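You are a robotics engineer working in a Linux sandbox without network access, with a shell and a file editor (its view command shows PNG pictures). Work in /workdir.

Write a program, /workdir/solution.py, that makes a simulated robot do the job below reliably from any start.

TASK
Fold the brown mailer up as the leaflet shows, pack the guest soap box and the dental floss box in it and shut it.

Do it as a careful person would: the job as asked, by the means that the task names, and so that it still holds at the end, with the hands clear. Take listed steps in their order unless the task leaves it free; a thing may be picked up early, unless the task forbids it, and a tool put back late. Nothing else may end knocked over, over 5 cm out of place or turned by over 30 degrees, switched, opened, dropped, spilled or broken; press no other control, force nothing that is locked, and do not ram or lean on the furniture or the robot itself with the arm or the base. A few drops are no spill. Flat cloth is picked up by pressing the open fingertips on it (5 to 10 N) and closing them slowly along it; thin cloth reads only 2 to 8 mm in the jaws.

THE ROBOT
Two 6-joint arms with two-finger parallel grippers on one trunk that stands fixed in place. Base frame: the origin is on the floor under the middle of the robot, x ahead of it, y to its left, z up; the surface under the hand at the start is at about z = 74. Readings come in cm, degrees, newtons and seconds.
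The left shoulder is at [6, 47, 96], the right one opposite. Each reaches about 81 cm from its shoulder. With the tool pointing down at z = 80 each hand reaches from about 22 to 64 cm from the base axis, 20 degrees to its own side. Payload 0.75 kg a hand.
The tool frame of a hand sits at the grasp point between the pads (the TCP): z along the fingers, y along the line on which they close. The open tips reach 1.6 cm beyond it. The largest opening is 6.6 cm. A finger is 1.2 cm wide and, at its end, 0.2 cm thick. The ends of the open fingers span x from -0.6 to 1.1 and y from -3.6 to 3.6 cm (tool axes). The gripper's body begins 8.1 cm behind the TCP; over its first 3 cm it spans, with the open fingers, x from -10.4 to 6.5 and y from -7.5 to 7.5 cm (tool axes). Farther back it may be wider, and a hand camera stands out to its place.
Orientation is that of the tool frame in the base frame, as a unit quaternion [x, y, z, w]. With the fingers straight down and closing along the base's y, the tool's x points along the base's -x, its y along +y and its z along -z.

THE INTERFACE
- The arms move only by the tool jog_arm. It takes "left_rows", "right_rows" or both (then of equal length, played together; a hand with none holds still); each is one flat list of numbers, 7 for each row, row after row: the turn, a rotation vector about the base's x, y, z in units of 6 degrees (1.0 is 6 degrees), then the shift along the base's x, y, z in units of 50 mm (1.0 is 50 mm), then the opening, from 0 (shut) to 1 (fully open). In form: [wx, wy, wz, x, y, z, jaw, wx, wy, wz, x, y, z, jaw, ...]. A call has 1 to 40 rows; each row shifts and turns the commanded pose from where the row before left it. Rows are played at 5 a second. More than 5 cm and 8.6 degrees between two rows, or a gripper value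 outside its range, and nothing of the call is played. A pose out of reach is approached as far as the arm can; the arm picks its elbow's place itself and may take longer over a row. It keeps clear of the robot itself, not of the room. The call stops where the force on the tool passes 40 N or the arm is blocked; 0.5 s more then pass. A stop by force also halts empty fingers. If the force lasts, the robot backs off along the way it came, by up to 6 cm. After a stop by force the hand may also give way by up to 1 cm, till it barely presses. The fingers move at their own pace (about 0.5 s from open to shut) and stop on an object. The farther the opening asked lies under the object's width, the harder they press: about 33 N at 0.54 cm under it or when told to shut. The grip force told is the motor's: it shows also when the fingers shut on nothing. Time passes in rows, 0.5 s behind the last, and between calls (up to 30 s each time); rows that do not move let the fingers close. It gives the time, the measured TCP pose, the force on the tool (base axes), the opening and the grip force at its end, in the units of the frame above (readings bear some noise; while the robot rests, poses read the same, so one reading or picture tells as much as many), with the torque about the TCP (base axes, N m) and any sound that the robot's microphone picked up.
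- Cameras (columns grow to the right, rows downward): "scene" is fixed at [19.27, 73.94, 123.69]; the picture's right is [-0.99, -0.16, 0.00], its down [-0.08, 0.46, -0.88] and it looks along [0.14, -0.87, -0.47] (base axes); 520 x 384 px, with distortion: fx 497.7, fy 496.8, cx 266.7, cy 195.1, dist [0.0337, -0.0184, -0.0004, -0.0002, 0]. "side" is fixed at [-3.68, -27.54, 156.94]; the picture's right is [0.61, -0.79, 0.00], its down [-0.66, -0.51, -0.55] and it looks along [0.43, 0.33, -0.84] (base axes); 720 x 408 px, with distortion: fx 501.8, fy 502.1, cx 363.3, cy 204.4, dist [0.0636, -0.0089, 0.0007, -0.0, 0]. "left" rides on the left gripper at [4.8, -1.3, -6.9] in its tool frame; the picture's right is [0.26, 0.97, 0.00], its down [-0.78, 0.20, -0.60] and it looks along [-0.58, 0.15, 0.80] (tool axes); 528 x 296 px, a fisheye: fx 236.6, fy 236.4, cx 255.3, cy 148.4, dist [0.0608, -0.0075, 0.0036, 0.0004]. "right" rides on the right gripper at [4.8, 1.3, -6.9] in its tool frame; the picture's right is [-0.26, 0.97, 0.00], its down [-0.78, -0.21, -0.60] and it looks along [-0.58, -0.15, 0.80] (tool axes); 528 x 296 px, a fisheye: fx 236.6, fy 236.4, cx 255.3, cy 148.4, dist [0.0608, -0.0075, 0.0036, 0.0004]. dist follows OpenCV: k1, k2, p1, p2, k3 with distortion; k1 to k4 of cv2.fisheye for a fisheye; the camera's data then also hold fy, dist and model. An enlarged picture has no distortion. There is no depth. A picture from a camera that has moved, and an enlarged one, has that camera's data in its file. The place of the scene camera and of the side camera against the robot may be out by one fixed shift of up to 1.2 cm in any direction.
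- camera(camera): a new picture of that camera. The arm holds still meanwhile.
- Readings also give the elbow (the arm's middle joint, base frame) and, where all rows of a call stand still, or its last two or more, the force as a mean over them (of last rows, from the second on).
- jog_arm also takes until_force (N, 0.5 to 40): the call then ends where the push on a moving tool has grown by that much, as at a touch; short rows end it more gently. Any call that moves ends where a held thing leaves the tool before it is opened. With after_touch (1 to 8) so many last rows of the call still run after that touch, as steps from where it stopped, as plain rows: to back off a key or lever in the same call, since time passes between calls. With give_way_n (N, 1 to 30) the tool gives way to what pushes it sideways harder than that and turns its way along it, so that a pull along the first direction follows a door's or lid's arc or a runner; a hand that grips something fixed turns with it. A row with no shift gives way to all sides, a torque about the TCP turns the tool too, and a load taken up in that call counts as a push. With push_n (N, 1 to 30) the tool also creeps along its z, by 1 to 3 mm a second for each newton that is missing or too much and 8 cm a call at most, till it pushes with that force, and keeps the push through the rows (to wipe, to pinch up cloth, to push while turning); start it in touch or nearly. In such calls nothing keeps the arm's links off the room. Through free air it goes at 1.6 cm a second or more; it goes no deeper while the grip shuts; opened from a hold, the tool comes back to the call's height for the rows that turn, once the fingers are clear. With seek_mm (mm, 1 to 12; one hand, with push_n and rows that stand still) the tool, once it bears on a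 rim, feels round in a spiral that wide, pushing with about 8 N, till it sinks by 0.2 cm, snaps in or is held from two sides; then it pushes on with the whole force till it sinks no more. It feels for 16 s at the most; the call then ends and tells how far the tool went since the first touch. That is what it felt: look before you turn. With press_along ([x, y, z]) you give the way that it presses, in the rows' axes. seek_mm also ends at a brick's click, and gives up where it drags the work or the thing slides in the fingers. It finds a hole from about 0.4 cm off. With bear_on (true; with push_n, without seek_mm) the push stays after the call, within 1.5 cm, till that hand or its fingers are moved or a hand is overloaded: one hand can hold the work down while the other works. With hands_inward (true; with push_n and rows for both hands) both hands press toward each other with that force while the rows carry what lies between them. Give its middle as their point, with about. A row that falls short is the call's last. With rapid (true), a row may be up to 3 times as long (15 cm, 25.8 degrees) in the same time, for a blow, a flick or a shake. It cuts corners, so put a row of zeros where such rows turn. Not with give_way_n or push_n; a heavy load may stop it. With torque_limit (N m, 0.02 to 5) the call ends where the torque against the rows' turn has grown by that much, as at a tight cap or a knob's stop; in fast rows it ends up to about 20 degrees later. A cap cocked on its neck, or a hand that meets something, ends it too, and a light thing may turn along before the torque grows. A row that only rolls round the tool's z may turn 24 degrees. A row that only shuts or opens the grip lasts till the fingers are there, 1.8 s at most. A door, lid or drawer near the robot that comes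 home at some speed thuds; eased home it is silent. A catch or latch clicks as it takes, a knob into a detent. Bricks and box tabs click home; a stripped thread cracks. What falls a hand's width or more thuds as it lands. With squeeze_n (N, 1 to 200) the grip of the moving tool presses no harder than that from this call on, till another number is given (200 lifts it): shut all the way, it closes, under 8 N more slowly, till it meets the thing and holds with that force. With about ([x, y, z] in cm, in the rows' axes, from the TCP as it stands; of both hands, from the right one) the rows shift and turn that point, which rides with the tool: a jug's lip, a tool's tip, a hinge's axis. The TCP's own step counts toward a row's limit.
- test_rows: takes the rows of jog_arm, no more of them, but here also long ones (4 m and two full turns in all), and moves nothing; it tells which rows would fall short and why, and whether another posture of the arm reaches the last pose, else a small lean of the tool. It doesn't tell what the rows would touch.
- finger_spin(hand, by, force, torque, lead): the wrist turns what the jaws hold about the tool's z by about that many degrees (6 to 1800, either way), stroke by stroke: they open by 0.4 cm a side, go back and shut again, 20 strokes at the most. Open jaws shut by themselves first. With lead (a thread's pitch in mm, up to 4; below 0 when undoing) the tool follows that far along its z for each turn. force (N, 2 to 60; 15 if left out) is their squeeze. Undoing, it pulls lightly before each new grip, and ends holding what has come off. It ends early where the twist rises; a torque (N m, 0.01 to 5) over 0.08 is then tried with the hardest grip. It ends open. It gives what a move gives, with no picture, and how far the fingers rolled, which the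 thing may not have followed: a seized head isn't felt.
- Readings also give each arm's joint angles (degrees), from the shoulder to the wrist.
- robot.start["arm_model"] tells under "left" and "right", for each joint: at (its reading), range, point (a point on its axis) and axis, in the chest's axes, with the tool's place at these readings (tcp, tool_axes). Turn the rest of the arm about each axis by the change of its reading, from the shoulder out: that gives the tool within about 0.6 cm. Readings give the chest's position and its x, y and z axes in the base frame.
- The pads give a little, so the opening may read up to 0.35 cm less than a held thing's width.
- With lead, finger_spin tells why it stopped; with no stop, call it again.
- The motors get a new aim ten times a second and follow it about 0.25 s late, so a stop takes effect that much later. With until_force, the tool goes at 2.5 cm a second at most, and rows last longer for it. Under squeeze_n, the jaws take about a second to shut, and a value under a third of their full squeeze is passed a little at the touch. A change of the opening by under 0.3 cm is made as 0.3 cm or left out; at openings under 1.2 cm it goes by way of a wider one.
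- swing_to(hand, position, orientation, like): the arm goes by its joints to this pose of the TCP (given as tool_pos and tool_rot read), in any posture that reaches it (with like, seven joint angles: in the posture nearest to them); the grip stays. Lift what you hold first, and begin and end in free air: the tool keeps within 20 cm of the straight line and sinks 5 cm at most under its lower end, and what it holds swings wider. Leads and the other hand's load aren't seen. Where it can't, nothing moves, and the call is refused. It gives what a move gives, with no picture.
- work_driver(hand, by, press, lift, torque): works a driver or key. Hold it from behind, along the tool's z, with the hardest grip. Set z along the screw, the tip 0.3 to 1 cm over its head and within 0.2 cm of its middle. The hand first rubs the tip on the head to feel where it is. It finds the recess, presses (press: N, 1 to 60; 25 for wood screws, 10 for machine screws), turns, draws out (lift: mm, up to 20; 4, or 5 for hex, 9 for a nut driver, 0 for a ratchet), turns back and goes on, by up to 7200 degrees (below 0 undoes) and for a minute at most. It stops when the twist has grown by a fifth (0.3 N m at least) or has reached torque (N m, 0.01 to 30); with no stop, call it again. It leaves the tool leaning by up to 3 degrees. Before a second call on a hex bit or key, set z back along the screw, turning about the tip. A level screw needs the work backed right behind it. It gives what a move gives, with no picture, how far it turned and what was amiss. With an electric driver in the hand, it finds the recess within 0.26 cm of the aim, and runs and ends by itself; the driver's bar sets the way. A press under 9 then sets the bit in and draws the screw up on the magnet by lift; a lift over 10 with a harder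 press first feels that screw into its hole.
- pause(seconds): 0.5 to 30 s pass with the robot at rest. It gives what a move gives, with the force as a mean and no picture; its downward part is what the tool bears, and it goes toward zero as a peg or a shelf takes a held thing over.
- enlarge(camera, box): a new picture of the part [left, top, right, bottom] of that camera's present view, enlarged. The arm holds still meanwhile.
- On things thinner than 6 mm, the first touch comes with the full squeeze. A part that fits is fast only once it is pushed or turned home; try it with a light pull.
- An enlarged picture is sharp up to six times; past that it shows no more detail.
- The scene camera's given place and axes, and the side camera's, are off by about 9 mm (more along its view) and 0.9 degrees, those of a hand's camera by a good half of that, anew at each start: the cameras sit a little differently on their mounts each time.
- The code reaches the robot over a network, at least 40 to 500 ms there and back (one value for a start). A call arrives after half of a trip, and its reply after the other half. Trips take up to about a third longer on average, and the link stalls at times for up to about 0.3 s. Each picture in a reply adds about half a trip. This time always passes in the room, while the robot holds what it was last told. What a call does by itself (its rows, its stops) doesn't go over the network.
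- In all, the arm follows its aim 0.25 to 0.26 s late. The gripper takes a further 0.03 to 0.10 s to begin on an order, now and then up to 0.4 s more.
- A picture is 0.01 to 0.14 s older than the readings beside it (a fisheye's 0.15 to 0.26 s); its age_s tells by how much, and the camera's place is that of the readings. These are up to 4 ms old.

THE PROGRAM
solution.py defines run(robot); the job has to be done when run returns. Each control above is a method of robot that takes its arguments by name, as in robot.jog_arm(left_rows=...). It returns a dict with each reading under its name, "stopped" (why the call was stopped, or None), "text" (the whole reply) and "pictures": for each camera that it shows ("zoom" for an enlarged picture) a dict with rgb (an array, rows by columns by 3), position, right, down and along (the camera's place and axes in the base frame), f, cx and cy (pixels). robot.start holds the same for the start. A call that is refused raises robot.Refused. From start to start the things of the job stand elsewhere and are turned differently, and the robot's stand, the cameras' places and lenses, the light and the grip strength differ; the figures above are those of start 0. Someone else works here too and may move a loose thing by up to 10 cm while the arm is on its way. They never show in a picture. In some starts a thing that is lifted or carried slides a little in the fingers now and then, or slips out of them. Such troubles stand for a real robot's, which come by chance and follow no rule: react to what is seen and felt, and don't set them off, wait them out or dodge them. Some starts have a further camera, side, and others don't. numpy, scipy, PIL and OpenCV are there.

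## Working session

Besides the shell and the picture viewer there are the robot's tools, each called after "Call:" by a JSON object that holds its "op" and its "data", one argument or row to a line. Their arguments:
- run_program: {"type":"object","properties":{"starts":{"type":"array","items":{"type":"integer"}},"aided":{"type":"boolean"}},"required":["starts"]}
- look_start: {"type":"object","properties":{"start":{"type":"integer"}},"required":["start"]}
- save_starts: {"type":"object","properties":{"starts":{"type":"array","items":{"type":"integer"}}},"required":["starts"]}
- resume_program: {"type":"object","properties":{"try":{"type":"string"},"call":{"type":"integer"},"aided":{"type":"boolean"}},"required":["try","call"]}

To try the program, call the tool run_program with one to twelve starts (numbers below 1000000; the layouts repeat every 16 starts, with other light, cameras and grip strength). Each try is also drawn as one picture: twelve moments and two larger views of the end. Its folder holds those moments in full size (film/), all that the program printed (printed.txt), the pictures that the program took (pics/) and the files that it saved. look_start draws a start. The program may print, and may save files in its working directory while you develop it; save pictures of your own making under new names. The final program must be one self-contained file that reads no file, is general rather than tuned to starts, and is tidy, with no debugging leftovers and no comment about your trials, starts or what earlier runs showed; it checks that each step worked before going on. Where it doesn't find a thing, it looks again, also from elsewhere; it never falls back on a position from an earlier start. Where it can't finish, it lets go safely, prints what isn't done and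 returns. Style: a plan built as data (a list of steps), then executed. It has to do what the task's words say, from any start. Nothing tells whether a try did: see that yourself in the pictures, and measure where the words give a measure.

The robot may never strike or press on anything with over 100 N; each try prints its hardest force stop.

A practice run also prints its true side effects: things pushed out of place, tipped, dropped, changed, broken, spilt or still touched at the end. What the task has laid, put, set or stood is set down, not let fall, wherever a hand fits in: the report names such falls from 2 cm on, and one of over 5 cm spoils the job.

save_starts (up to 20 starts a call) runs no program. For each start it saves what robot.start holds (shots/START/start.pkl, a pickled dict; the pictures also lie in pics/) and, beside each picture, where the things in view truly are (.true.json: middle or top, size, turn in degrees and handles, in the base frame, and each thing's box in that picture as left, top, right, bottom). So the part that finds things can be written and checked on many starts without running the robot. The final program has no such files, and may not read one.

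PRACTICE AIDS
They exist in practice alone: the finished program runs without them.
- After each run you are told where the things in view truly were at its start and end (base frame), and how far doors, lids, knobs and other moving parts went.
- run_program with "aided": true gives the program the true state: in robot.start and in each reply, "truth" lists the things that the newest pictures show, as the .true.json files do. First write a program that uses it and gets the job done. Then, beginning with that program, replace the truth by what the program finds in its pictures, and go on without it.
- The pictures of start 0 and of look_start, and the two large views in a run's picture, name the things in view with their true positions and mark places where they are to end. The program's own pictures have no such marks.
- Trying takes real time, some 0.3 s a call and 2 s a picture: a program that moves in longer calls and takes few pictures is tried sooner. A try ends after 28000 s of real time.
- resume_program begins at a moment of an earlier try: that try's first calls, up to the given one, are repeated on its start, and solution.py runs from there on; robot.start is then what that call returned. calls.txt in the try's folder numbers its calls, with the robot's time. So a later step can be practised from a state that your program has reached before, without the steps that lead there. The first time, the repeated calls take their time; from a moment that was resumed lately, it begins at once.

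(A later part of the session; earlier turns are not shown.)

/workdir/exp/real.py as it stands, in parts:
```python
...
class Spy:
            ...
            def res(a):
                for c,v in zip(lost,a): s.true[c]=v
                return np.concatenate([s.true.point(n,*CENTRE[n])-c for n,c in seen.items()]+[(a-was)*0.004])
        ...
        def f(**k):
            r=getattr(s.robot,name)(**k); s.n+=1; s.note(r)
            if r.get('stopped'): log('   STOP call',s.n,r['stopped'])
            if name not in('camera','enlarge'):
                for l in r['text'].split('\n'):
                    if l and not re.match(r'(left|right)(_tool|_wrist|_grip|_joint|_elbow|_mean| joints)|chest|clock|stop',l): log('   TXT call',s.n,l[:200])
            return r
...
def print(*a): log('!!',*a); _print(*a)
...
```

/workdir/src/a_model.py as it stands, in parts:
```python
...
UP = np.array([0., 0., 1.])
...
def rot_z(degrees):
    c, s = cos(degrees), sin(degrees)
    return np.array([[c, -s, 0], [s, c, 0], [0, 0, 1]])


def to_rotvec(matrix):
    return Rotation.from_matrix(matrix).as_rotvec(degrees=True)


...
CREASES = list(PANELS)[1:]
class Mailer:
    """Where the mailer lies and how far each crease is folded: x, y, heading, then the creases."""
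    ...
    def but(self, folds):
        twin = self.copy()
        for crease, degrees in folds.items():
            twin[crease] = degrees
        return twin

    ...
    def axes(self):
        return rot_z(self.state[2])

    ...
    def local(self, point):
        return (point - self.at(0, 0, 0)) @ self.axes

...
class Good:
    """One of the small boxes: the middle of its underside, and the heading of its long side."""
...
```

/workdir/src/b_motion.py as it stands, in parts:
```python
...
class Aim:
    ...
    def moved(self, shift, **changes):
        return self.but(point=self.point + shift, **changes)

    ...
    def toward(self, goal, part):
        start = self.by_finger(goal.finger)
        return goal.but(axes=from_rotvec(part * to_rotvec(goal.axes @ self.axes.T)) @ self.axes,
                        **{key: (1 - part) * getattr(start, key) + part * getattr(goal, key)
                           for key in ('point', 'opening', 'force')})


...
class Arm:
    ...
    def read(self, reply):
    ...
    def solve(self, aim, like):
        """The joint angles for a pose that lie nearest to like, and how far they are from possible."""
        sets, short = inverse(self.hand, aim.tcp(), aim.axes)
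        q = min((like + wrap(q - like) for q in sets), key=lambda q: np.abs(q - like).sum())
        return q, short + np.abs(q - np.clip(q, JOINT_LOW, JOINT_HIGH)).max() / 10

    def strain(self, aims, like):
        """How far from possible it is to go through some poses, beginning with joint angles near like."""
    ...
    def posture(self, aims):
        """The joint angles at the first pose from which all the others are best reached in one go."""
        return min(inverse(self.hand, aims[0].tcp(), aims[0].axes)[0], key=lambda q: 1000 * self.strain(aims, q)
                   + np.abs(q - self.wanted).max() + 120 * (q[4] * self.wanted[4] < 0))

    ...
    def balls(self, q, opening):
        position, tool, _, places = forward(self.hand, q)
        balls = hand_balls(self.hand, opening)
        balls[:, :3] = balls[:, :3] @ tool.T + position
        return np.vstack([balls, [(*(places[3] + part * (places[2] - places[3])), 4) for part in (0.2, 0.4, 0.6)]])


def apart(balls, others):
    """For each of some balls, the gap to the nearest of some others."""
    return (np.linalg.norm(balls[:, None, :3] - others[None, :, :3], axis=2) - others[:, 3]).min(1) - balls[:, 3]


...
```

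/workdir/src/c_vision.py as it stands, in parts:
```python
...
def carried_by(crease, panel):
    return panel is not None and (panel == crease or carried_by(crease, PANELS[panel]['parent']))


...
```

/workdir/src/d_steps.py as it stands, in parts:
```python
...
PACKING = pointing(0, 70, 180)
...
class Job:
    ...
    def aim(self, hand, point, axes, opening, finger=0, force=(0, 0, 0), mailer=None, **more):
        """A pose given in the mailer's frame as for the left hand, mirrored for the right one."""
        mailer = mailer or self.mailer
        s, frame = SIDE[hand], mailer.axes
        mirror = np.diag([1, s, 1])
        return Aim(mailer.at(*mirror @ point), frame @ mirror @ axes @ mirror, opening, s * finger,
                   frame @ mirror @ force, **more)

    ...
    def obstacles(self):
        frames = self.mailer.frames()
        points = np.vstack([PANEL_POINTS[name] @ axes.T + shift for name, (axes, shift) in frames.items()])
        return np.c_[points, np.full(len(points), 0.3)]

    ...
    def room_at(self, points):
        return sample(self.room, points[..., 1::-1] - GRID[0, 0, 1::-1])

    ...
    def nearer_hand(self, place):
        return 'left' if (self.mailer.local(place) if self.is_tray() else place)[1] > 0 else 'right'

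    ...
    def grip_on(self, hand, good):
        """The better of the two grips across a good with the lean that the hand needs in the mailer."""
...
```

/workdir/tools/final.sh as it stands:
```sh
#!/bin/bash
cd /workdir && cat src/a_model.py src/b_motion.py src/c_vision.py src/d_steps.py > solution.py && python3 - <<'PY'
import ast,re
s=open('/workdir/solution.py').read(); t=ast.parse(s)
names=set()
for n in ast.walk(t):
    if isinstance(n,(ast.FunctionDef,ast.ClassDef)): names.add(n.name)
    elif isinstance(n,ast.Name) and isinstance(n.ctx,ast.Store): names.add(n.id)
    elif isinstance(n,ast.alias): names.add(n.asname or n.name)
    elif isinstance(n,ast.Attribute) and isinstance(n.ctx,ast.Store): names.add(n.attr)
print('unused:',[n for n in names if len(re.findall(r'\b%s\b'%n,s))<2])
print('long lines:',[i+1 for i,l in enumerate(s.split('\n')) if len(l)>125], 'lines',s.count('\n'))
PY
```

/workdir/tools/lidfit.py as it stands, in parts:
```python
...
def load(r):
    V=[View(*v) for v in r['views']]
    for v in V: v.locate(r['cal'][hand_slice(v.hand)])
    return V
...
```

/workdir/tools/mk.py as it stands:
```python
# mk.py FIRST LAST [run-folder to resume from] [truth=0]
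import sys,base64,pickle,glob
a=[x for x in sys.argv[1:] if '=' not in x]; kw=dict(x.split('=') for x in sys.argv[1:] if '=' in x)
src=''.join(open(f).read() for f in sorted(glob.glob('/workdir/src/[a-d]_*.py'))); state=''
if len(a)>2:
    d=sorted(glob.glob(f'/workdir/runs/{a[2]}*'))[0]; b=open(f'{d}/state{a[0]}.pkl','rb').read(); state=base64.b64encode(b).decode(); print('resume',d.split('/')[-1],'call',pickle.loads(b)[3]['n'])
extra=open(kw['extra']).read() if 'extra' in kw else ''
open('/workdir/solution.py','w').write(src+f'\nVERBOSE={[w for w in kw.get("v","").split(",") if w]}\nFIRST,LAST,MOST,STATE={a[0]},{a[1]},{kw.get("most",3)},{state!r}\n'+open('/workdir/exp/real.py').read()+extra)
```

Call:
{"op": "resume_program", "data": {
  "try": "099_start106",
  "call": 314,
  "aided": true
}}

```text
start 106: the program ran to its end; ended at 693 s after 62 calls; force stops 0; side effects: order box front is still touched; picture: runs/101_start106/film.png
truly, at the start (base frame, cm): brown mailer middle [32.9, -10.9, 74.1], turned -54.0 degrees; guest soap box middle [41.5, 24.1, 74.9], turned -87.0 degrees; brown mailer inside top [33.2, -10.7, 74.3], turned -54.0 degrees; dental floss box middle [32.9, -35.7, 74.8], turned 74.0 degrees; brown mailer right front ear middle [32.7, -24.2, 74.1], turned to -0.0 degrees (shut 90.0, open 0.0); brown mailer right wall top middle [41.6, -23.1, 74.1], turned to -0.0 degrees (shut 90.0, open 0.0); brown mailer right outer wall middle [39.7, -20.5, 74.1], turned to -0.0 degrees (shut 90.0, open 0.0); brown mailer right inner wall middle [43.5, -25.6, 74.1], turned to -0.0 degrees (shut 90.0, open 0.0); brown mailer right back ear middle [45.6, -15.0, 74.1], turned to 0.0 degrees (shut 90.0, open 0.0); brown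 mailer front wall middle [26.4, -15.6, 74.1], turned to 0.0 degrees (shut 90.0, open 0.0); brown mailer back wall middle [39.5, -6.2, 74.1], turned to -0.0 degrees (shut 90.0, open 0.0); brown mailer left back ear middle [33.1, 2.4, 74.1], turned to 0.0 degrees (shut 90.0, open 0.0); brown mailer left wall top middle [24.2, 1.3, 74.1], turned to -0.0 degrees (shut 90.0, open 0.0); brown mailer left outer wall middle [26.1, -1.3, 74.1], turned to -0.0 degrees (shut 90.0, open 0.0); brown mailer left inner wall middle [22.4, 3.9, 74.1], turned to -0.0 degrees (shut 90.0, open 0.0); brown mailer right lid wing middle [51.6, -9.6, 74.1], turned to 0.0 degrees (shut 90.0, open 0.0)
truly, at the end (base frame, cm): brown mailer middle [41.1, -0.1, 74.3], turned -90.0 degrees; guest soap box middle [41.7, 33.9, 74.9], turned -75.0 degrees; brown mailer inside top [41.5, -0.1, 74.5], turned -90.0 degrees; dental floss box middle [32.9, -35.7, 74.8], turned 74.0 degrees; brown mailer front wall middle [35.8, -0.1, 77.0], turned to 87.7 degrees (shut 90.0, open 0.0); brown mailer right front ear middle [38.1, -8.7, 77.1], turned to 86.1 degrees (shut 90.0, open 0.0); brown mailer right back ear middle [44.1, -8.7, 77.2], turned to 86.6 degrees (shut 90.0, open 0.0); brown mailer right outer wall middle [41.2, -11.8, 74.5], turned to 4.4 degrees (shut 90.0, open 0.0); brown mailer back wall middle [46.3, -0.1, 77.4], turned to 88.4 degrees (shut 90.0, open 0.0); brown mailer left lid wing middle [46.3, 9.7, 85.3], turned to 0.7 degrees (shut 90.0, open 0.0); brown mailer left front ear middle [38.0, 8.4, 77.1], turned to 89.4 degrees (shut 90.0, open 0.0); brown mailer lid middle [46.3, -0.1, 85.2], turned to -0.4 degrees (shut 90.0, open 0.0); brown mailer left inner wall middle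 [41.0, 8.0, 77.4], turned to 96.5 degrees (shut 90.0, open 0.0); brown mailer right wall top middle [41.2, -15.1, 74.8], turned to 1.0 degrees (shut 90.0, open 0.0); brown mailer left wall top middle [41.0, 8.4, 80.1], turned to 82.7 degrees (shut 90.0, open 0.0); brown mailer left outer wall middle [41.0, 8.8, 77.2], turned to 89.5 degrees (shut 90.0, open 0.0)
truly, parts that move: brown mailer right front ear turns from 90 (shut) to 0 (open) degrees: -0 at the start, -0 to 86.2 on the way, 86.1 at the end; brown mailer right wall top turns from 90 (shut) to 0 (open) degrees: -0 at the start, -0 to 1 on the way, 1 at the end; brown mailer right outer wall turns from 90 (shut) to 0 (open) degrees: -0 at the start, -0 to 4.5 on the way, 4.4 at the end; brown mailer right inner wall turns from 90 (shut) to 0 (open) degrees: -0 at the start, -0 to 8.4 on the way, 8.3 at the end; brown mailer right back ear turns from 90 (shut) to 0 (open) degrees: 0 at the start, 0 to 86.7 on the way, 86.6 at the end; brown mailer front wall turns from 90 (shut) to 0 (open) degrees: 0 at the start, 0 to 87.7 on the way, 87.7 at the end; brown mailer back wall turns from 90 (shut) to 0 (open) degrees: -0 at the start, -0 to 88.4 on the way, 88.4 at the end; brown mailer left back ear turns from 90 (shut) to 0 (open) degrees: 0 at the start, 0 to 89.4 on the way, 89.4 at the end
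```

```bash
cd /workdir && cut -c1-150 runs/101*/log.txt; cat > /tmp/rm.py <<'EOF'
import pickle,glob,numpy as np
exec(''.join(open(f).read() for f in sorted(glob.glob('/workdir/src/[a-d]_*.py'))))
np.set_printoptions(linewidth=220)
for d in ('091_start99','087_start19'):
    fs=sorted(glob.glob(f'/workdir/runs/{d}/state*.pkl'),key=lambda f:int(f.split('state')[1][:-4]))
    A,J,E,S=pickle.load(open(fs[5],'rb'))
    print(d,J['places'],J['goods'])
    R=J['room']
    if d.startswith('091'):
        print('  ',np.arange(44,-46,-4))
        for x in range(62,24,-3): print(x,R[x,75+44:75-46:-4].round().astype(int))
EOF
python3 /tmp/rm.py; grep -n "pack\|slide" runs/091_start99/log.txt runs/087_start19/log.txt | cut -c1-160;  grep -n "^#2[3-6]" runs/091_start99/log.txt | cut -c1-120
```

```text
#12 [17] lift left side t587 c189 M 41.0 0.0 -0.2 | front=85 back=87 lbe=87 lfe=87 rbe=88 rfe=86 ro=4 rt=4 ri=4 UNDONE
#13 [17] lift left side t607 c199 M 41.0 0.0 -0.2 |  UNDONE
#14 [17] lift left side t627 c209 M 40.9 0.1 -0.0 | lo=5 
#15 [18] raise left side t665 c229 M 41.0 -0.2 0.2 | lbe=83 lfe=82 lo=45 
   TXT call 234 heard: click
      err M -0.2 -0.0 0.8 | lfe=-13 lt=7 li=-6 share 0.70
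#16 [19] roll left side in t692 c239 M 40.9 -0.1 0.8 | lbe=79 lfe=76 lo=91 lt=90 li=90 
091_start99 {'blank': array([43., -2.,  0.]), 'box': array([44., -3.,  0.])} {'guest soap box': (array([57.01457513, 31.19353358, 74.        ]), np.float64(67.21168042830953)), 'dental floss box': (array([ 35.01086275, -36.56582685,  74.        ]), np.float64(76.27720566858767))}
   [ 44  40  36  32  28  24  20  16  12   8   4   0  -4  -8 -12 -16 -20 -24 -28 -32 -36 -40 -44]
62 [-2  1  4  7 10 13 15 18 18 16 14 11  9  7  5  3  1 -2 -1  1  4  6  8]
59 [-4 -1  2  5  8 11 13 16 19 18 16 14 12 10  8  5  3  1  2  4  6  8 10]
56 [-6 -4 -1  3  6  8 11 14 17 20 19 16 14 12 10  8  6  4  4  6  9 11 13]
53 [-8 -6 -3  1  4  6  9 12 15 18 21 19 17 15 12 10  9  7  7  9 11 13 15]
50 [-11  -8  -5  -2   1   4   7  10  13  16  19  22  19  17  15  13  11  10  10  12  14  15  17]
47 [-13 -10  -7  -4  -1   2   5   8  11  14  17  20  22  20  17  15  14  13  13  14  16  18  19]
44 [-15 -12  -9  -6  -4  -1   3   6   9  12  15  18  20  22  20  18  17  16  16  17  19  21  21]
41 [-17 -14 -11  -8  -6  -3   1   4   7  10  13  15  18  21  23  21  20  19  19  20  21  23  23]
38 [-19 -16 -13 -11  -8  -4  -1   2   5   8  11  13  16  19  21  21  19  19  18  19  20  21  22]
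35 [-21 -18 -15 -13  -9  -6  -4  -1   3   6   8  11  14  17  18  18  16  16  15  16  17  18  19]
32 [-23 -20 -18 -14 -11  -8  -6  -3   1   4   6   9  12  15  15  15  14  13  12  13  14  15  16]
29 [-25 -22 -19 -16 -13 -11  -8  -5  -2   1   4   7  11  12  12  12  11  10   9  10  11  12  13]
26 [-27 -24 -21 -18 -15 -13 -10  -7  -4  -1   2   6   8   9   9   9   9   7   6   7   8   9  10]
087_start19 {'blank': array([42., -3.,  0.]), 'box': array([43., -3.,  0.])} {'guest soap box': (array([56.19229138, 30.2015319 , 74.        ]), np.float64(65.19503991678218)), 'dental floss box': (array([ 35.2000305 , -36.67049719,  74.        ]), np.float64(75.8065018126631))}
runs/091_start99/log.txt:7:#2 [1] slide guest soap box aside t61 c56 M 44.1 0.3 -67.9 |  [57.  31.2] 
runs/091_start99/log.txt:9:#3 [2] slide dental floss box aside t80 c70 M 44.1 0.3 -68.0 |  [ 35.  -36.6] 
runs/087_start19/log.txt:6:#2 [1] slide guest soap box aside t53 c56 M 44.3 0.7 -67.9 |  [56.2 30.2] 
runs/087_start19/log.txt:8:#3 [2] slide dental floss box aside t72 c71 M 44.3 0.7 -67.9 |  [ 35.2 -36.7] 
runs/087_start19/log.txt:77:#29 [24] pack guest soap box t814 c449 M 42.4 -2.5 -0.6 |  [43.   0.2] 
runs/087_start19/log.txt:79:#30 [25] pack dental floss box t857 c479 M 42.4 -2.4 -0.8 |  [42.6 -5.2] 
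48:#23 [21] roll left side in t711 c371 M 43.8 -2.9 0.2 | back=89 lbe=81 lfe=77 lo=90 lt=90 li=90 
51:#24 [22] raise right side t755 c391 M 43.7 -3.0 1.5 | front=89 ro=46 
54:#25 [23] roll right side in t784 c401 M 43.8 -2.9 1.2 | lbe=89 lfe=89 rbe=89 ro=89 rt=89 ri=89 
```

```bash
cd /workdir && tools/e <<'EOF'
sub(D,"""        square, beside, above = (self.aim(hand, point, PACKING, 0, pace=2.5)
                                 for point in ((-2, 29, 2), (-1, 16.5, 2), (-1, 15.5, 8)))
""","""        beside, above = (self.aim(hand, point, PACKING, 0, pace=2.5) for point in ((-1, 16.5, 2), (-1, 15.5, 8)))
        square = beside.moved(0.72 * (held.point - beside.point))
""")
sub(D,"Carries a good low over the table, lifts it","Carries a good straight and low over the table, lifts it")
EOF
cat > /tmp/rm.py <<'EOF'
import pickle,glob,numpy as np
exec(''.join(open(f).read() for f in sorted(glob.glob('/workdir/src/[a-d]_*.py'))))
np.set_printoptions(linewidth=220,precision=1,suppress=True)
best={}
for d in sorted(glob.glob('/workdir/runs/0[6-9]*')):
    n=int(d.split('start')[1])%16
    for k in (6,7,8,12):
        try: A,J,E,S=pickle.load(open(f'{d}/state{k}.pkl','rb'))
        except Exception: continue
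        if J.get('room') is not None and len(J.get('goods',{}))==2 and 'box' in J.get('places',{}): best[n]=(d,A,J)
class R: start=pickle.load(open(sorted(glob.glob('/workdir/shots/*/start.pkl'))[0],'rb'))
for n,(d,A,J) in sorted(best.items()):
    job=Job(R); job.room=J['room']; job.places=J['places']; job.secured={'left':1,'right':1}
    job.mailer=Mailer(*J['places']['box']).but({c:89 for c in CREASES if not carried_by('lid',c)})
    out=[]
    for name,(place,heading) in J['goods'].items():
        if heading is None: continue
        good=Good(name,place,heading); hand=job.nearer_hand(place); arm=job.arms[hand]; grip=job.grip_on(hand,good); q0=arm.posture([grip]); held=grip.moved(1.2*UP,opening=0)
        beside=job.aim(hand,(-1,16.5,2),PACKING,0); res=[]
        for square in (job.aim(hand,(-2,29,2),PACKING,0),beside.moved(0.72*(held.point-beside.point))):
            twist = to_rotvec(square.axes @ grip.axes.T)[2]
            ways = [[held.toward(square, part).but(axes=rot_z(part * degrees) @ held.axes) for part in np.linspace(0, 1, 7)] for degrees in (twist, twist - 360 * np.sign(twist))]
            way=min(ways,key=lambda w:arm.strain(w,q0))+[square.toward(beside,p) for p in np.linspace(0,1,8)]
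            q=q0; cl=[]
            for a in way: q=arm.solve(a,q)[0]; cl.append(apart(arm.balls(q,5),job.obstacles()).min())
            res.append('room %4.1f strain %.2f clear %.1f'%(job.room_at(np.array([a.point for a in way])).min(),arm.strain(way,q0),min(cl)))
        print(n,d[-11:],name[:5],job.mailer.local(place)[:2],' -> '.join(res))
EOF
OMP_NUM_THREADS=1 python3 /tmp/rm.py
```

```text
0 079_start16 guest [ 2.2 34. ] room 22.0 strain 0.00 clear 1.1 -> room 22.7 strain 0.00 clear 1.1
0 079_start16 denta [ -5.9 -34. ] room 19.1 strain 0.00 clear 1.1 -> room 19.1 strain 0.00 clear 1.1
1 /073_start1 denta [ -6.1 -34.2] room 15.8 strain 0.00 clear 1.1 -> room 15.8 strain 0.00 clear 1.1
2 /072_start2 guest [-0.9 34. ] room 21.0 strain 0.00 clear 1.1 -> room 22.0 strain 0.00 clear 1.1
3 091_start99 guest [13.  34.2] room -3.6 strain 0.00 clear 1.1 -> room  4.1 strain 0.00 clear 1.1
3 091_start99 denta [ -9.  -33.6] room 17.3 strain 0.00 clear 1.1 -> room 17.3 strain 0.00 clear 1.1
4 /072_start4 guest [ 0.9 34.1] room 20.0 strain 0.00 clear 1.1 -> room 19.8 strain 0.00 clear 1.1
5 087_start21 guest [ 1.8 34.1] room 18.0 strain 0.00 clear 1.1 -> room 20.6 strain 0.00 clear 1.1
5 087_start21 denta [ -3.  -33.4] room 21.0 strain 0.00 clear 1.1 -> room 21.0 strain 0.00 clear 1.1
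6 /073_start6 guest [ 1.1 34. ] room 21.5 strain 0.00 clear 1.1 -> room 21.5 strain 0.00 clear 1.1
7 /072_start7 guest [ 1.  31.1] room 21.0 strain 0.00 clear 1.0 -> room 22.0 strain 0.00 clear 0.1
7 /072_start7 denta [ -4.9 -34. ] room 18.1 strain 0.00 clear 1.1 -> room 18.1 strain 0.00 clear 1.1
8 095_start24 denta [ -5.8 -34. ] room 17.2 strain 0.00 clear 1.1 -> room 17.2 strain 0.00 clear 1.1
9 /073_start9 guest [10.8 34. ] room 16.4 strain 0.00 clear 1.1 -> room 17.7 strain 0.00 clear 1.1
9 /073_start9 denta [ -1. -34.] room 15.2 strain 0.00 clear 1.1 -> room 15.2 strain 0.00 clear 1.1
10 99_start106 guest [-0.  34.1] room 22.0 strain 0.00 clear 1.1 -> room 23.0 strain 0.00 clear 1.1
11 079_start11 guest [ 2. 34.] room 19.8 strain 0.00 clear 1.1 -> room 20.3 strain 0.00 clear 1.1
12 079_start12 guest [ 2.9 34.2] room 16.0 strain 0.00 clear 1.1 -> room 17.0 strain 0.00 clear 1.1
12 079_start12 denta [  4.8 -34.1] room 16.6 strain 0.00 clear 1.1 -> room 17.0 strain 0.00 clear 1.1
13 079_start13 guest [-2.2 34.1] room 16.8 strain 0.00 clear 1.1 -> room 16.8 strain 0.00 clear 1.1
13 079_start13 denta [ -5.9 -33.7] room 13.1 strain 0.00 clear 1.1 -> room 13.1 strain 0.00 clear 1.1
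14 079_start14 guest [ 2.2 30.5] room 17.0 strain 0.00 clear 0.5 -> room 18.0 strain 0.00 clear 0.1
15 087_start31 guest [ 3.  33.9] room 21.0 strain 0.00 clear 1.1 -> room 22.0 strain 0.00 clear 1.1
```

```bash
cd /workdir && tools/e <<'EOF'
sub(D,"""        square = beside.moved(0.72 * (held.point - beside.point))
""","""        back = held.point - beside.point
        square = beside.moved(back / max(abs(back[1]) / 12.5, 1))
""")
EOF
python3 tools/mk.py 25 23 091_start99 most=7 v=spot
```

```text
resume 091_start99 call 401
```

Call:
{"op": "resume_program", "data": {
  "try": "091_start99",
  "call": 401,
  "aided": true
}}

```text
start 99: the program ran to its end; ended at 882 s after 62 calls; force stops 0; side effects: none; picture: runs/102_start99/film.png
truly, at the start (base frame, cm): brown mailer middle [43.6, 0.8, 74.1], turned -157.0 degrees; guest soap box middle [67.2, 34.4, 74.9], turned 73.0 degrees; brown mailer inside top [43.8, 0.5, 74.3], turned -157.0 degrees; dental floss box middle [26.8, -20.0, 74.8], turned -71.0 degrees; brown mailer right back ear middle [36.8, -10.6, 74.1], turned to 0.0 degrees (shut 90.0, open 0.0); brown mailer right wall top middle [29.8, -5.0, 74.1], turned to -0.0 degrees (shut 90.0, open 0.0); brown mailer right inner wall middle [26.9, -6.2, 74.1], turned to -0.0 degrees (shut 90.0, open 0.0); brown mailer right outer wall middle [32.8, -3.7, 74.1], turned to -0.0 degrees (shut 90.0, open 0.0); brown mailer right lid wing middle [40.8, -17.7, 74.1], turned to 0.0 degrees (shut 90.0, open 0.0); brown mailer back wall middle [46.8, -6.6, 74.1], turned to -0.0 degrees (shut 90.0, open 0.0); brown mailer right front ear middle [30.7, 3.9, 74.1], turned to -0.0 degrees (shut 90.0, open 0.0); brown mailer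 lid middle [49.8, -13.9, 74.1], turned to -0.0 degrees (shut 90.0, open 0.0); brown mailer tuck flap middle [52.8, -20.8, 74.1], turned to -0.0 degrees (shut 90.0, open 0.0); brown mailer front wall middle [40.5, 8.2, 74.1], turned to 0.0 degrees (shut 90.0, open 0.0); brown mailer left back ear middle [56.6, -2.3, 74.1], turned to 0.0 degrees (shut 90.0, open 0.0); brown mailer left lid wing middle [58.9, -10.1, 74.1], turned to 0.0 degrees (shut 90.0, open 0.0)
truly, at the end (base frame, cm): brown mailer middle [43.2, -2.1, 74.1], turned -89.0 degrees; guest soap box middle [43.3, 0.7, 75.2], turned 1.0 degrees; brown mailer inside top [43.6, -2.1, 74.3], turned -89.0 degrees; dental floss box middle [43.8, -4.9, 75.1], turned 1.0 degrees; brown mailer left lid wing middle [48.4, 7.7, 85.0], turned to 0.9 degrees (shut 90.0, open 0.0); brown mailer right lid wing middle [49.1, -11.8, 85.0], turned to -10.8 degrees (shut 90.0, open 0.0); brown mailer left wall top middle [43.1, 6.4, 80.0], turned to 84.8 degrees (shut 90.0, open 0.0); brown mailer right wall top middle [43.3, -10.7, 80.0], turned to 87.5 degrees (shut 90.0, open 0.0); brown mailer left outer wall middle [43.1, 6.7, 77.1], turned to 89.5 degrees (shut 90.0, open 0.0); brown mailer left front ear middle [40.2, 6.3, 76.9], turned to 89.4 degrees (shut 90.0, open 0.0); brown mailer right outer wall middle [43.3, -11.0, 77.1], turned to 89.5 degrees (shut 90.0, open 0.0); brown mailer left inner wall middle [43.1, 6.0, 77.2], turned to 94.5 degrees (shut 90.0, open 0.0); brown mailer right front ear middle [40.4, -10.7, 76.9], turned to 89.4 degrees (shut 90.0, open 0.0); brown mailer right inner wall middle [43.3, -10.3, 77.2], turned to 91.8 degrees (shut 90.0, open 0.0); brown mailer left back ear middle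 [46.0, 6.4, 76.9], turned to 89.4 degrees (shut 90.0, open 0.0); brown mailer right back ear middle [46.3, -10.6, 76.9], turned to 89.4 degrees (shut 90.0, open 0.0)
truly, parts that move: brown mailer right back ear turns from 90 (shut) to 0 (open) degrees: 0 at the start, -35.4 to 146.2 on the way, 89.4 at the end; brown mailer right wall top turns from 90 (shut) to 0 (open) degrees: -0 at the start, -0 to 99.2 on the way, 87.5 at the end; brown mailer right inner wall turns from 90 (shut) to 0 (open) degrees: -0 at the start, -0 to 91.8 on the way, 91.8 at the end; brown mailer right outer wall turns from 90 (shut) to 0 (open) degrees: -0 at the start, -0 to 90.3 on the way, 89.5 at the end; brown mailer right lid wing turns from 90 (shut) to 0 (open) degrees: 0 at the start, -24.5 to 0.1 on the way, -10.8 at the end; brown mailer back wall turns from 90 (shut) to 0 (open) degrees: -0 at the start, -0 to 89.3 on the way, 89.3 at the end; brown mailer right front ear turns from 90 (shut) to 0 (open) degrees: -0 at the start, -38.6 to 150 on the way, 89.4 at the end; brown mailer lid turns from 90 (shut) to 0 (open) degrees: -0 at the start, -0.8 to 0.6 on the way, -0.6 at the end
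```

```bash
cd /workdir && cut -c1-150 runs/102*/log.txt; grep -n "rw=-\|lw=-" runs/0[7-9]*/log.txt | cut -c1-170 | head -20
```

```text
      err M 0.5 -0.6 0.1 |  share 0.72
      spot [57.  31.2] err [ 0.7 -0.6] -1
      spot [57.2 31.3] err [ 0.9 -0.5] 0
      spot [57.3 31.2] err [ 1.  -0.6] 0
      spot [42.4 13.7] err [ 0.9 -0.4] -1
      spot [44.1  0.2] err [ 0.8 -0.5] -1
      err M 0.5 -0.5 -0.6 |  share 0.70
#26 [22] pack guest soap box t838 c436 M 43.7 -2.6 0.4 | front=89 back=89 lbe=89 lfe=89 lo=89 lt=89 li=89 rbe=89 rfe=89 rw=-9 ro=89 rt=89 ri=89 [44.1 
      spot [ 35.  -36.6] err [ 0.  -0.3] -1
      spot [ 34.9 -36.6] err [-0.1 -0.3] -1
      spot [ 35.  -36.6] err [-0.  -0.3] -1
      spot [ 42.7 -19.1] err [ 0.3 -0.4] -1
      spot [44.2 -5.3] err [ 0.4 -0.4] -1
      err M 0.5 -0.5 -0.7 |  share 0.69
#27 [23] pack dental floss box t881 c463 M 43.7 -2.6 0.3 |  [44.2 -5.3] 
runs/072_start2/log.txt:42:#28 [28] square right wing t868 c476 M 41.3 0.1 5.1 | lw=-4 rw=96 
runs/072_start5/log.txt:43:#29 [27] bend right wing t1046 c514 M 41.4 -0.2 0.6 | lw=-5 rw=48 
runs/072_start5/log.txt:44:      err M 0.0 -0.3 0.7 | lw=-7 rt=8 share 0.76
runs/072_start7/log.txt:46:      err M 0.1 0.1 1.0 | lw=-6 rt=6 share 0.73
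runs/072_start7/log.txt:47:#29 [28] square right wing t875 c479 M 40.7 0.1 1.0 | lw=-5 rw=93 
runs/073_start1/log.txt:41:#28 [27] bend right wing t838 c467 M 41.2 -0.2 -0.7 | lw=-5 rw=47 
runs/073_start1/log.txt:42:      err M 0.1 -0.1 0.4 | lw=-6 rt=8 share 0.75
runs/073_start10/log.txt:48:#29 [28] square right wing t871 c470 M 41.1 0.1 1.7 | back=90 lw=-4 rw=93 
runs/073_start3/log.txt:47:#18 [8] square back wall t540 c289 M 44.1 -3.0 -0.1 | back=85 rw=-7 
runs/073_start3/log.txt:109:#39 [28] square right wing t1248 c651 M 43.6 -2.0 1.8 | lw=-4 rw=95 
runs/073_start6/log.txt:41:#27 [28] square right wing t1029 c473 M 41.1 -0.4 1.0 | back=90 lw=-5 rw=93 
runs/073_start8/log.txt:11:#10 [10] lift right front ear t299 c189 M 41.1 -0.1 -0.8 | rfe=17 rw=-0 
runs/073_start8/log.txt:20:#19 [19] lift left side t554 c308 M 41.1 0.2 1.1 | rw=-1 UNDONE
runs/073_start8/log.txt:39:#27 [25] pack dental floss box t845 c459 M 41.2 0.4 1.4 | tuck=4 rw=-1 [41.9 -2.3] 
runs/073_start9/log.txt:44:#29 [28] square right wing t950 c477 M 41.1 -0.3 1.1 | back=90 lw=-6 rw=95 
runs/075_start3/log.txt:13:#29 [21] roll left side in t880 c479 M 43.4 -2.1 0.0 | front=85 back=84 lbe=78 lfe=78 lo=88 lt=90 li=90 rbe=85 rfe=88 rw=-8 ro=6 UNDONE
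runs/076_start3/log.txt:13:#29 [21] roll left side in t881 c479 M 43.4 -2.0 0.4 | front=85 back=85 lbe=78 lfe=77 lo=88 lt=90 li=90 rbe=85 rfe=88 rw=-8 ro=6 UNDONE
runs/077_start3/log.txt:11:#29 [21] roll left side in t875 c473 M 43.4 -2.2 -0.6 | front=87 back=87 lbe=79 lfe=79 lo=88 lt=90 li=90 rbe=85 rfe=88 rw=-9 ro=6 
runs/078_start3/log.txt:9:#20 [16] lift right side t606 c335 M 44.2 -3.3 -0.3 | front=83 back=84 lbe=-10 lfe=-13 li=4 rbe=85 rfe=84 rw=-8 
runs/079_start11/log.txt:81:#26 [27] bend right wing t836 c453 M 41.2 -0.5 0.7 | lw=-5 rw=47 
```

```bash
cd /workdir && tools/final.sh && cp -r src keep/src_103 && wc -l solution.py && tail -12 solution.py
```

```text
unused: ['run', '__setitem__']
long lines: [] lines 1837
1837 solution.py
            return left
        job.attempt(left[0])


def run(robot):
    job = Job(robot)
    for hand in SIDE:
        with suppress(robot.Refused):
            job.arms.anchor(hand)
    left = [step.words for step in work(job, make_plan()) if step.needed]
    job.withdraw()
    print('Not done: ' + ', '.join(left) if left else 'The mailer is packed and shut.')
```

Call:
{"op": "run_program", "data": {
  "starts": [115,107,108,109]
}}

```text
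start 115: the program ran to its end; ended at 1116 s after 583 calls; force stops 0; side effects: none; picture: runs/103_start115/film.png
truly, at the start (base frame, cm): brown mailer middle [43.6, 0.8, 74.1], turned -157.0 degrees; guest soap box middle [67.2, 34.4, 74.9], turned 73.0 degrees; brown mailer inside top [43.8, 0.5, 74.3], turned -157.0 degrees; dental floss box middle [26.8, -20.0, 74.8], turned -71.0 degrees; brown mailer right back ear middle [36.8, -10.6, 74.1], turned to 0.0 degrees (shut 90.0, open 0.0); brown mailer right wall top middle [29.8, -5.0, 74.1], turned to -0.0 degrees (shut 90.0, open 0.0); brown mailer right outer wall middle [32.8, -3.7, 74.1], turned to -0.0 degrees (shut 90.0, open 0.0); brown mailer right inner wall middle [26.9, -6.2, 74.1], turned to -0.0 degrees (shut 90.0, open 0.0); brown mailer right lid wing middle [40.8, -17.7, 74.1], turned to 0.0 degrees (shut 90.0, open 0.0); brown mailer back wall middle [46.8, -6.6, 74.1], turned to -0.0 degrees (shut 90.0, open 0.0); brown mailer right front ear middle [30.7, 3.9, 74.1], turned to -0.0 degrees (shut 90.0, open 0.0); brown mailer left front ear middle [50.4, 12.3, 74.1], turned to -0.0 degrees (shut 90.0, open 0.0); brown mailer front wall middle [40.5, 8.2, 74.1], turned to 0.0 degrees (shut 90.0, open 0.0); brown mailer lid middle [49.8, -13.9, 74.1], turned to -0.0 degrees (shut 90.0, open 0.0); brown mailer tuck flap middle [52.8, -20.8, 74.1], turned to -0.0 degrees (shut 90.0, open 0.0); brown mailer left outer wall middle [54.5, 5.4, 74.1], turned to -0.0 degrees (shut 90.0, open 0.0)
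truly, at the end (base frame, cm): brown mailer middle [42.7, -1.8, 74.1], turned -87.0 degrees; guest soap box middle [42.8, 1.1, 75.2], turned 3.0 degrees; brown mailer inside top [43.1, -1.8, 74.3], turned -87.0 degrees; dental floss box middle [43.3, -4.6, 75.1], turned 2.0 degrees; brown mailer right wall top middle [43.2, -10.4, 79.9], turned to 94.4 degrees (shut 90.0, open 0.0); brown mailer right front ear middle [40.2, -10.5, 76.9], turned to 89.4 degrees (shut 90.0, open 0.0); brown mailer left wall top middle [42.3, 6.7, 79.9], turned to 94.1 degrees (shut 90.0, open 0.0); brown mailer right outer wall middle [43.2, -10.7, 77.1], turned to 89.5 degrees (shut 90.0, open 0.0); brown mailer right lid wing middle [43.2, -9.3, 77.6], turned to 96.3 degrees (shut 90.0, open 0.0); brown mailer right inner wall middle [43.1, -10.0, 77.1], turned to 84.9 degrees (shut 90.0, open 0.0); brown mailer right back ear middle [46.0, -10.2, 76.9], turned to 89.5 degrees (shut 90.0, open 0.0); brown mailer left front ear middle [39.4, 6.5, 76.9], turned to 89.4 degrees (shut 90.0, open 0.0); brown mailer left outer wall middle [42.3, 7.0, 77.1], turned to 89.5 degrees (shut 90.0, open 0.0); brown mailer left inner wall middle [42.3, 6.3, 77.1], turned to 85.1 degrees (shut 90.0, open 0.0); brown mailer left lid wing middle [42.5, 5.6, 77.6], turned to 96.3 degrees (shut 90.0, open 0.0); brown mailer lid middle [42.8, -1.8, 79.7], turned to 91.5 degrees (shut 90.0, open 0.0)
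truly, parts that move: brown mailer right back ear turns from 90 (shut) to 0 (open) degrees: 0 at the start, -35.7 to 146.1 on the way, 89.5 at the end; brown mailer right wall top turns from 90 (shut) to 0 (open) degrees: -0 at the start, -0 to 98.2 on the way, 94.4 at the end; brown mailer right outer wall turns from 90 (shut) to 0 (open) degrees: -0 at the start, -0 to 90.4 on the way, 89.5 at the end; brown mailer right inner wall turns from 90 (shut) to 0 (open) degrees: -0 at the start, -0 to 98.4 on the way, 84.9 at the end; brown mailer right lid wing turns from 90 (shut) to 0 (open) degrees: 0 at the start, 0 to 165.3 on the way, 96.3 at the end; brown mailer back wall turns from 90 (shut) to 0 (open) degrees: -0 at the start, -0 to 91.3 on the way, 91.2 at the end; brown mailer right front ear turns from 90 (shut) to 0 (open) degrees: -0 at the start, -37.2 to 147.1 on the way, 89.4 at the end; brown mailer left front ear turns from 90 (shut) to 0 (open) degrees: -0 at the start, -37.3 to 149.1 on the way, 89.4 at the end
The mailer is packed and shut.

start 107: the program ran to its end; ended at 1082 s after 547 calls; force stops 0; side effects: none; picture: runs/103_start107/film.png
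truly, at the start (base frame, cm): brown mailer middle [34.4, -5.4, 74.1], turned -62.0 degrees; guest soap box middle [41.8, 21.6, 74.9], turned -86.0 degrees; brown mailer inside top [34.7, -5.2, 74.3], turned -62.0 degrees; dental floss box middle [37.5, -50.4, 74.8], turned -163.0 degrees; brown mailer right inner wall middle [42.9, -21.4, 74.1], turned to -0.0 degrees (shut 90.0, open 0.0); brown mailer right wall top middle [41.4, -18.6, 74.1], turned to -0.0 degrees (shut 90.0, open 0.0); brown mailer right outer wall middle [39.9, -15.8, 74.1], turned to -0.0 degrees (shut 90.0, open 0.0); brown mailer right front ear middle [32.5, -18.6, 74.1], turned to -0.0 degrees (shut 90.0, open 0.0); brown mailer left outer wall middle [28.8, 4.9, 74.1], turned to -0.0 degrees (shut 90.0, open 0.0); brown mailer left wall top middle [27.3, 7.8, 74.1], turned to -0.0 degrees (shut 90.0, open 0.0); brown mailer left front ear middle [22.3, 0.3, 74.1], turned to -0.0 degrees (shut 90.0, open 0.0); brown mailer left inner wall middle [25.8, 10.6, 74.1], turned to -0.0 degrees (shut 90.0, open 0.0); brown mailer left back ear middle [36.3, 7.8, 74.1], turned to 0.0 degrees (shut 90.0, open 0.0); brown mailer front wall middle [27.3, -9.2, 74.1], turned to 0.0 degrees (shut 90.0, open 0.0); brown mailer right back ear middle [46.4, -11.2, 74.1], turned to 0.0 degrees (shut 90.0, open 0.0); brown mailer back wall middle [41.5, -1.6, 74.1], turned to -0.0 degrees (shut 90.0, open 0.0)
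truly, at the end (base frame, cm): brown mailer middle [38.7, 0.0, 74.1], turned -88.0 degrees; guest soap box middle [38.9, 2.9, 75.2], turned -178.0 degrees; brown mailer inside top [39.1, 0.0, 74.3], turned -88.0 degrees; dental floss box middle [39.2, -2.7, 75.1], turned 2.0 degrees; brown mailer left wall top middle [38.4, 8.5, 79.9], turned to 94.6 degrees (shut 90.0, open 0.0); brown mailer right wall top middle [39.0, -8.5, 79.9], turned to 94.3 degrees (shut 90.0, open 0.0); brown mailer left front ear middle [35.5, 8.4, 76.9], turned to 89.4 degrees (shut 90.0, open 0.0); brown mailer left outer wall middle [38.4, 8.8, 77.1], turned to 89.5 degrees (shut 90.0, open 0.0); brown mailer left lid wing middle [38.6, 7.4, 77.6], turned to 96.8 degrees (shut 90.0, open 0.0); brown mailer right front ear middle [36.0, -8.6, 76.9], turned to 89.4 degrees (shut 90.0, open 0.0); brown mailer left inner wall middle [38.5, 8.1, 77.1], turned to 84.7 degrees (shut 90.0, open 0.0); brown mailer right outer wall middle [39.0, -8.9, 77.1], turned to 89.5 degrees (shut 90.0, open 0.0); brown mailer right lid wing middle [39.1, -7.5, 77.6], turned to 96.8 degrees (shut 90.0, open 0.0); brown mailer right inner wall middle [39.0, -8.1, 77.1], turned to 85.0 degrees (shut 90.0, open 0.0); brown mailer left back ear middle [41.3, 8.6, 76.9], turned to 89.5 degrees (shut 90.0, open 0.0); brown mailer right back ear middle [41.8, -8.4, 76.9], turned to 89.5 degrees (shut 90.0, open 0.0)
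truly, parts that move: brown mailer right inner wall turns from 90 (shut) to 0 (open) degrees: -0 at the start, -0 to 98.6 on the way, 85 at the end; brown mailer right wall top turns from 90 (shut) to 0 (open) degrees: -0 at the start, -0 to 98.1 on the way, 94.3 at the end; brown mailer right outer wall turns from 90 (shut) to 0 (open) degrees: -0 at the start, -0 to 90.4 on the way, 89.5 at the end; brown mailer right front ear turns from 90 (shut) to 0 (open) degrees: -0 at the start, -37.2 to 146.8 on the way, 89.4 at the end; brown mailer left outer wall turns from 90 (shut) to 0 (open) degrees: -0 at the start, -0 to 90.5 on the way, 89.5 at the end; brown mailer left wall top turns from 90 (shut) to 0 (open) degrees: -0 at the start, -0 to 97.8 on the way, 94.6 at the end; brown mailer left front ear turns from 90 (shut) to 0 (open) degrees: -0 at the start, -37.4 to 147.4 on the way, 89.4 at the end; brown mailer left inner wall turns from 90 (shut) to 0 (open) degrees: -0 at the start, -0 to 98.2 on the way, 84.7 at the end
The mailer is packed and shut.

start 108: the program ran to its end; ended at 1113 s after 527 calls; force stops 0; side effects: none; picture: runs/103_start108/film.png
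truly, at the start (base frame, cm): brown mailer middle [34.1, -6.1, 74.1], turned -87.0 degrees; guest soap box middle [43.4, 26.5, 74.9], turned -142.0 degrees; brown mailer inside top [34.5, -6.0, 74.3], turned -87.0 degrees; dental floss box middle [46.2, -27.0, 74.8], turned 13.0 degrees; brown mailer right wall top middle [34.9, -21.0, 74.1], turned to -0.0 degrees (shut 90.0, open 0.0); brown mailer right inner wall middle [35.1, -24.2, 74.1], turned to -0.0 degrees (shut 90.0, open 0.0); brown mailer right outer wall middle [34.7, -17.8, 74.1], turned to -0.0 degrees (shut 90.0, open 0.0); brown mailer right back ear middle [42.6, -16.3, 74.1], turned to 0.0 degrees (shut 90.0, open 0.0); brown mailer right front ear middle [26.8, -17.2, 74.1], turned to -0.0 degrees (shut 90.0, open 0.0); brown mailer right lid wing middle [50.6, -14.9, 74.1], turned to 0.0 degrees (shut 90.0, open 0.0); brown mailer left inner wall middle [33.0, 12.0, 74.1], turned to -0.0 degrees (shut 90.0, open 0.0); brown mailer left wall top middle [33.2, 8.9, 74.1], turned to -0.0 degrees (shut 90.0, open 0.0); brown mailer left outer wall middle [33.4, 5.7, 74.1], turned to -0.0 degrees (shut 90.0, open 0.0); brown mailer back wall middle [42.1, -5.6, 74.1], turned to -0.0 degrees (shut 90.0, open 0.0); brown mailer left front ear middle [25.6, 4.2, 74.1], turned to -0.0 degrees (shut 90.0, open 0.0); brown mailer left back ear middle [41.4, 5.1, 74.1], turned to 0.0 degrees (shut 90.0, open 0.0)
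truly, at the end (base frame, cm): brown mailer middle [40.1, 0.8, 74.1], turned -86.0 degrees; guest soap box middle [40.3, 3.9, 75.2], turned 4.0 degrees; brown mailer inside top [40.5, 0.8, 74.3], turned -86.0 degrees; brown mailer left wall top middle [39.5, 9.3, 79.9], turned to 94.4 degrees (shut 90.0, open 0.0); brown mailer right wall top middle [40.6, -7.7, 80.0], turned to 89.5 degrees (shut 90.0, open 0.0); brown mailer left front ear middle [36.6, 9.1, 76.9], turned to 89.4 degrees (shut 90.0, open 0.0); brown mailer left outer wall middle [39.5, 9.7, 77.1], turned to 89.5 degrees (shut 90.0, open 0.0); brown mailer left lid wing middle [39.7, 8.3, 77.6], turned to 96.7 degrees (shut 90.0, open 0.0); brown mailer left inner wall middle [39.5, 8.9, 77.1], turned to 84.8 degrees (shut 90.0, open 0.0); brown mailer right outer wall middle [40.6, -8.0, 77.1], turned to 89.5 degrees (shut 90.0, open 0.0); brown mailer left back ear middle [42.3, 9.5, 76.9], turned to 89.5 degrees (shut 90.0, open 0.0); brown mailer right lid wing middle [40.7, -6.6, 77.6], turned to 96.7 degrees (shut 90.0, open 0.0); brown mailer right inner wall middle [40.6, -7.3, 77.1], turned to 89.8 degrees (shut 90.0, open 0.0); brown mailer right back ear middle [43.5, -7.5, 76.9], turned to 89.4 degrees (shut 90.0, open 0.0); brown mailer lid middle [40.1, 0.8, 79.7], turned to 91.4 degrees (shut 90.0, open 0.0); brown mailer front wall middle [34.9, 0.5, 77.0], turned to 89.3 degrees (shut 90.0, open 0.0)
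truly, parts that move: brown mailer right wall top turns from 90 (shut) to 0 (open) degrees: -0 at the start, -0.1 to 98.1 on the way, 89.5 at the end; brown mailer right inner wall turns from 90 (shut) to 0 (open) degrees: -0 at the start, -0 to 98.7 on the way, 89.8 at the end; brown mailer right outer wall turns from 90 (shut) to 0 (open) degrees: -0 at the start, -0 to 90 on the way, 89.5 at the end; brown mailer right back ear turns from 90 (shut) to 0 (open) degrees: 0 at the start, -36.8 to 146.8 on the way, 89.4 at the end; brown mailer right front ear turns from 90 (shut) to 0 (open) degrees: -0 at the start, -37 to 148.9 on the way, 89.4 at the end; brown mailer right lid wing turns from 90 (shut) to 0 (open) degrees: 0 at the start, 0 to 165 on the way, 96.7 at the end; brown mailer left inner wall turns from 90 (shut) to 0 (open) degrees: -0 at the start, -0 to 98.6 on the way, 84.8 at the end; brown mailer left wall top turns from 90 (shut) to 0 (open) degrees: -0 at the start, -0 to 98.2 on the way, 94.4 at the end
The mailer is packed and shut.

start 109: the program ran to its end; ended at 1050 s after 562 calls; force stops 0; side effects: none; picture: runs/103_start109/film.png
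truly, at the start (base frame, cm): brown mailer middle [37.3, -2.1, 74.1], turned -58.0 degrees; guest soap box middle [39.4, 23.9, 74.9], turned 95.0 degrees; brown mailer inside top [37.7, -1.9, 74.3], turned -58.0 degrees; dental floss box middle [35.4, -27.0, 74.8], turned 53.0 degrees; brown mailer left wall top middle [29.3, 10.6, 74.1], turned to -0.0 degrees (shut 90.0, open 0.0); brown mailer left back ear middle [38.3, 11.2, 74.1], turned to 0.0 degrees (shut 90.0, open 0.0); brown mailer left outer wall middle [31.1, 7.8, 74.1], turned to -0.0 degrees (shut 90.0, open 0.0); brown mailer left inner wall middle [27.6, 13.2, 74.1], turned to -0.0 degrees (shut 90.0, open 0.0); brown mailer left lid wing middle [45.6, 14.8, 74.1], turned to 0.0 degrees (shut 90.0, open 0.0); brown mailer left front ear middle [24.9, 2.8, 74.1], turned to -0.0 degrees (shut 90.0, open 0.0); brown mailer back wall middle [44.2, 2.2, 74.1], turned to -0.0 degrees (shut 90.0, open 0.0); brown mailer front wall middle [30.6, -6.4, 74.1], turned to 0.0 degrees (shut 90.0, open 0.0); brown mailer lid middle [50.8, 6.5, 74.1], turned to -0.0 degrees (shut 90.0, open 0.0); brown mailer right front ear middle [36.4, -15.4, 74.1], turned to -0.0 degrees (shut 90.0, open 0.0); brown mailer tuck flap middle [57.2, 10.5, 74.1], turned to -0.0 degrees (shut 90.0, open 0.0); brown mailer right outer wall middle [43.6, -12.0, 74.1], turned to -0.0 degrees (shut 90.0, open 0.0)
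truly, at the end (base frame, cm): brown mailer middle [41.0, -0.2, 74.1], turned -83.0 degrees; guest soap box middle [41.4, 2.7, 75.2], turned 7.0 degrees; brown mailer inside top [41.4, -0.1, 74.3], turned -83.0 degrees; dental floss box middle [41.8, -3.1, 75.1], turned -172.0 degrees; brown mailer left wall top middle [40.0, 8.3, 79.9], turned to 94.2 degrees (shut 90.0, open 0.0); brown mailer right wall top middle [42.1, -8.6, 79.9], turned to 94.5 degrees (shut 90.0, open 0.0); brown mailer left outer wall middle [39.9, 8.6, 77.1], turned to 89.5 degrees (shut 90.0, open 0.0); brown mailer left front ear middle [37.1, 7.9, 76.9], turned to 89.4 degrees (shut 90.0, open 0.0); brown mailer right front ear middle [39.1, -9.0, 76.9], turned to 89.4 degrees (shut 90.0, open 0.0); brown mailer left lid wing middle [40.2, 7.2, 77.6], turned to 96.4 degrees (shut 90.0, open 0.0); brown mailer left inner wall middle [40.0, 7.9, 77.1], turned to 85.1 degrees (shut 90.0, open 0.0); brown mailer right outer wall middle [42.1, -9.0, 77.1], turned to 89.5 degrees (shut 90.0, open 0.0); brown mailer left back ear middle [42.8, 8.6, 76.9], turned to 89.5 degrees (shut 90.0, open 0.0); brown mailer right lid wing middle [42.0, -7.6, 77.6], turned to 96.3 degrees (shut 90.0, open 0.0); brown mailer right inner wall middle [42.0, -8.3, 77.1], turned to 84.8 degrees (shut 90.0, open 0.0); brown mailer right back ear middle [44.9, -8.3, 76.9], turned to 89.5 degrees (shut 90.0, open 0.0)
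truly, parts that move: brown mailer left wall top turns from 90 (shut) to 0 (open) degrees: -0 at the start, -0 to 97.6 on the way, 94.2 at the end; brown mailer left back ear turns from 90 (shut) to 0 (open) degrees: 0 at the start, -37.2 to 144.5 on the way, 89.5 at the end; brown mailer left outer wall turns from 90 (shut) to 0 (open) degrees: -0 at the start, -0 to 90.4 on the way, 89.5 at the end; brown mailer left inner wall turns from 90 (shut) to 0 (open) degrees: -0 at the start, -0 to 97.9 on the way, 85.1 at the end; brown mailer left lid wing turns from 90 (shut) to 0 (open) degrees: 0 at the start, 0 to 165.1 on the way, 96.4 at the end; brown mailer left front ear turns from 90 (shut) to 0 (open) degrees: -0 at the start, -37.6 to 147.1 on the way, 89.4 at the end; brown mailer back wall turns from 90 (shut) to 0 (open) degrees: -0 at the start, -0 to 91.3 on the way, 91.2 at the end; brown mailer front wall turns from 90 (shut) to 0 (open) degrees: 0 at the start, 0 to 150.5 on the way, 89.3 at the end
The mailer is packed and shut.
```

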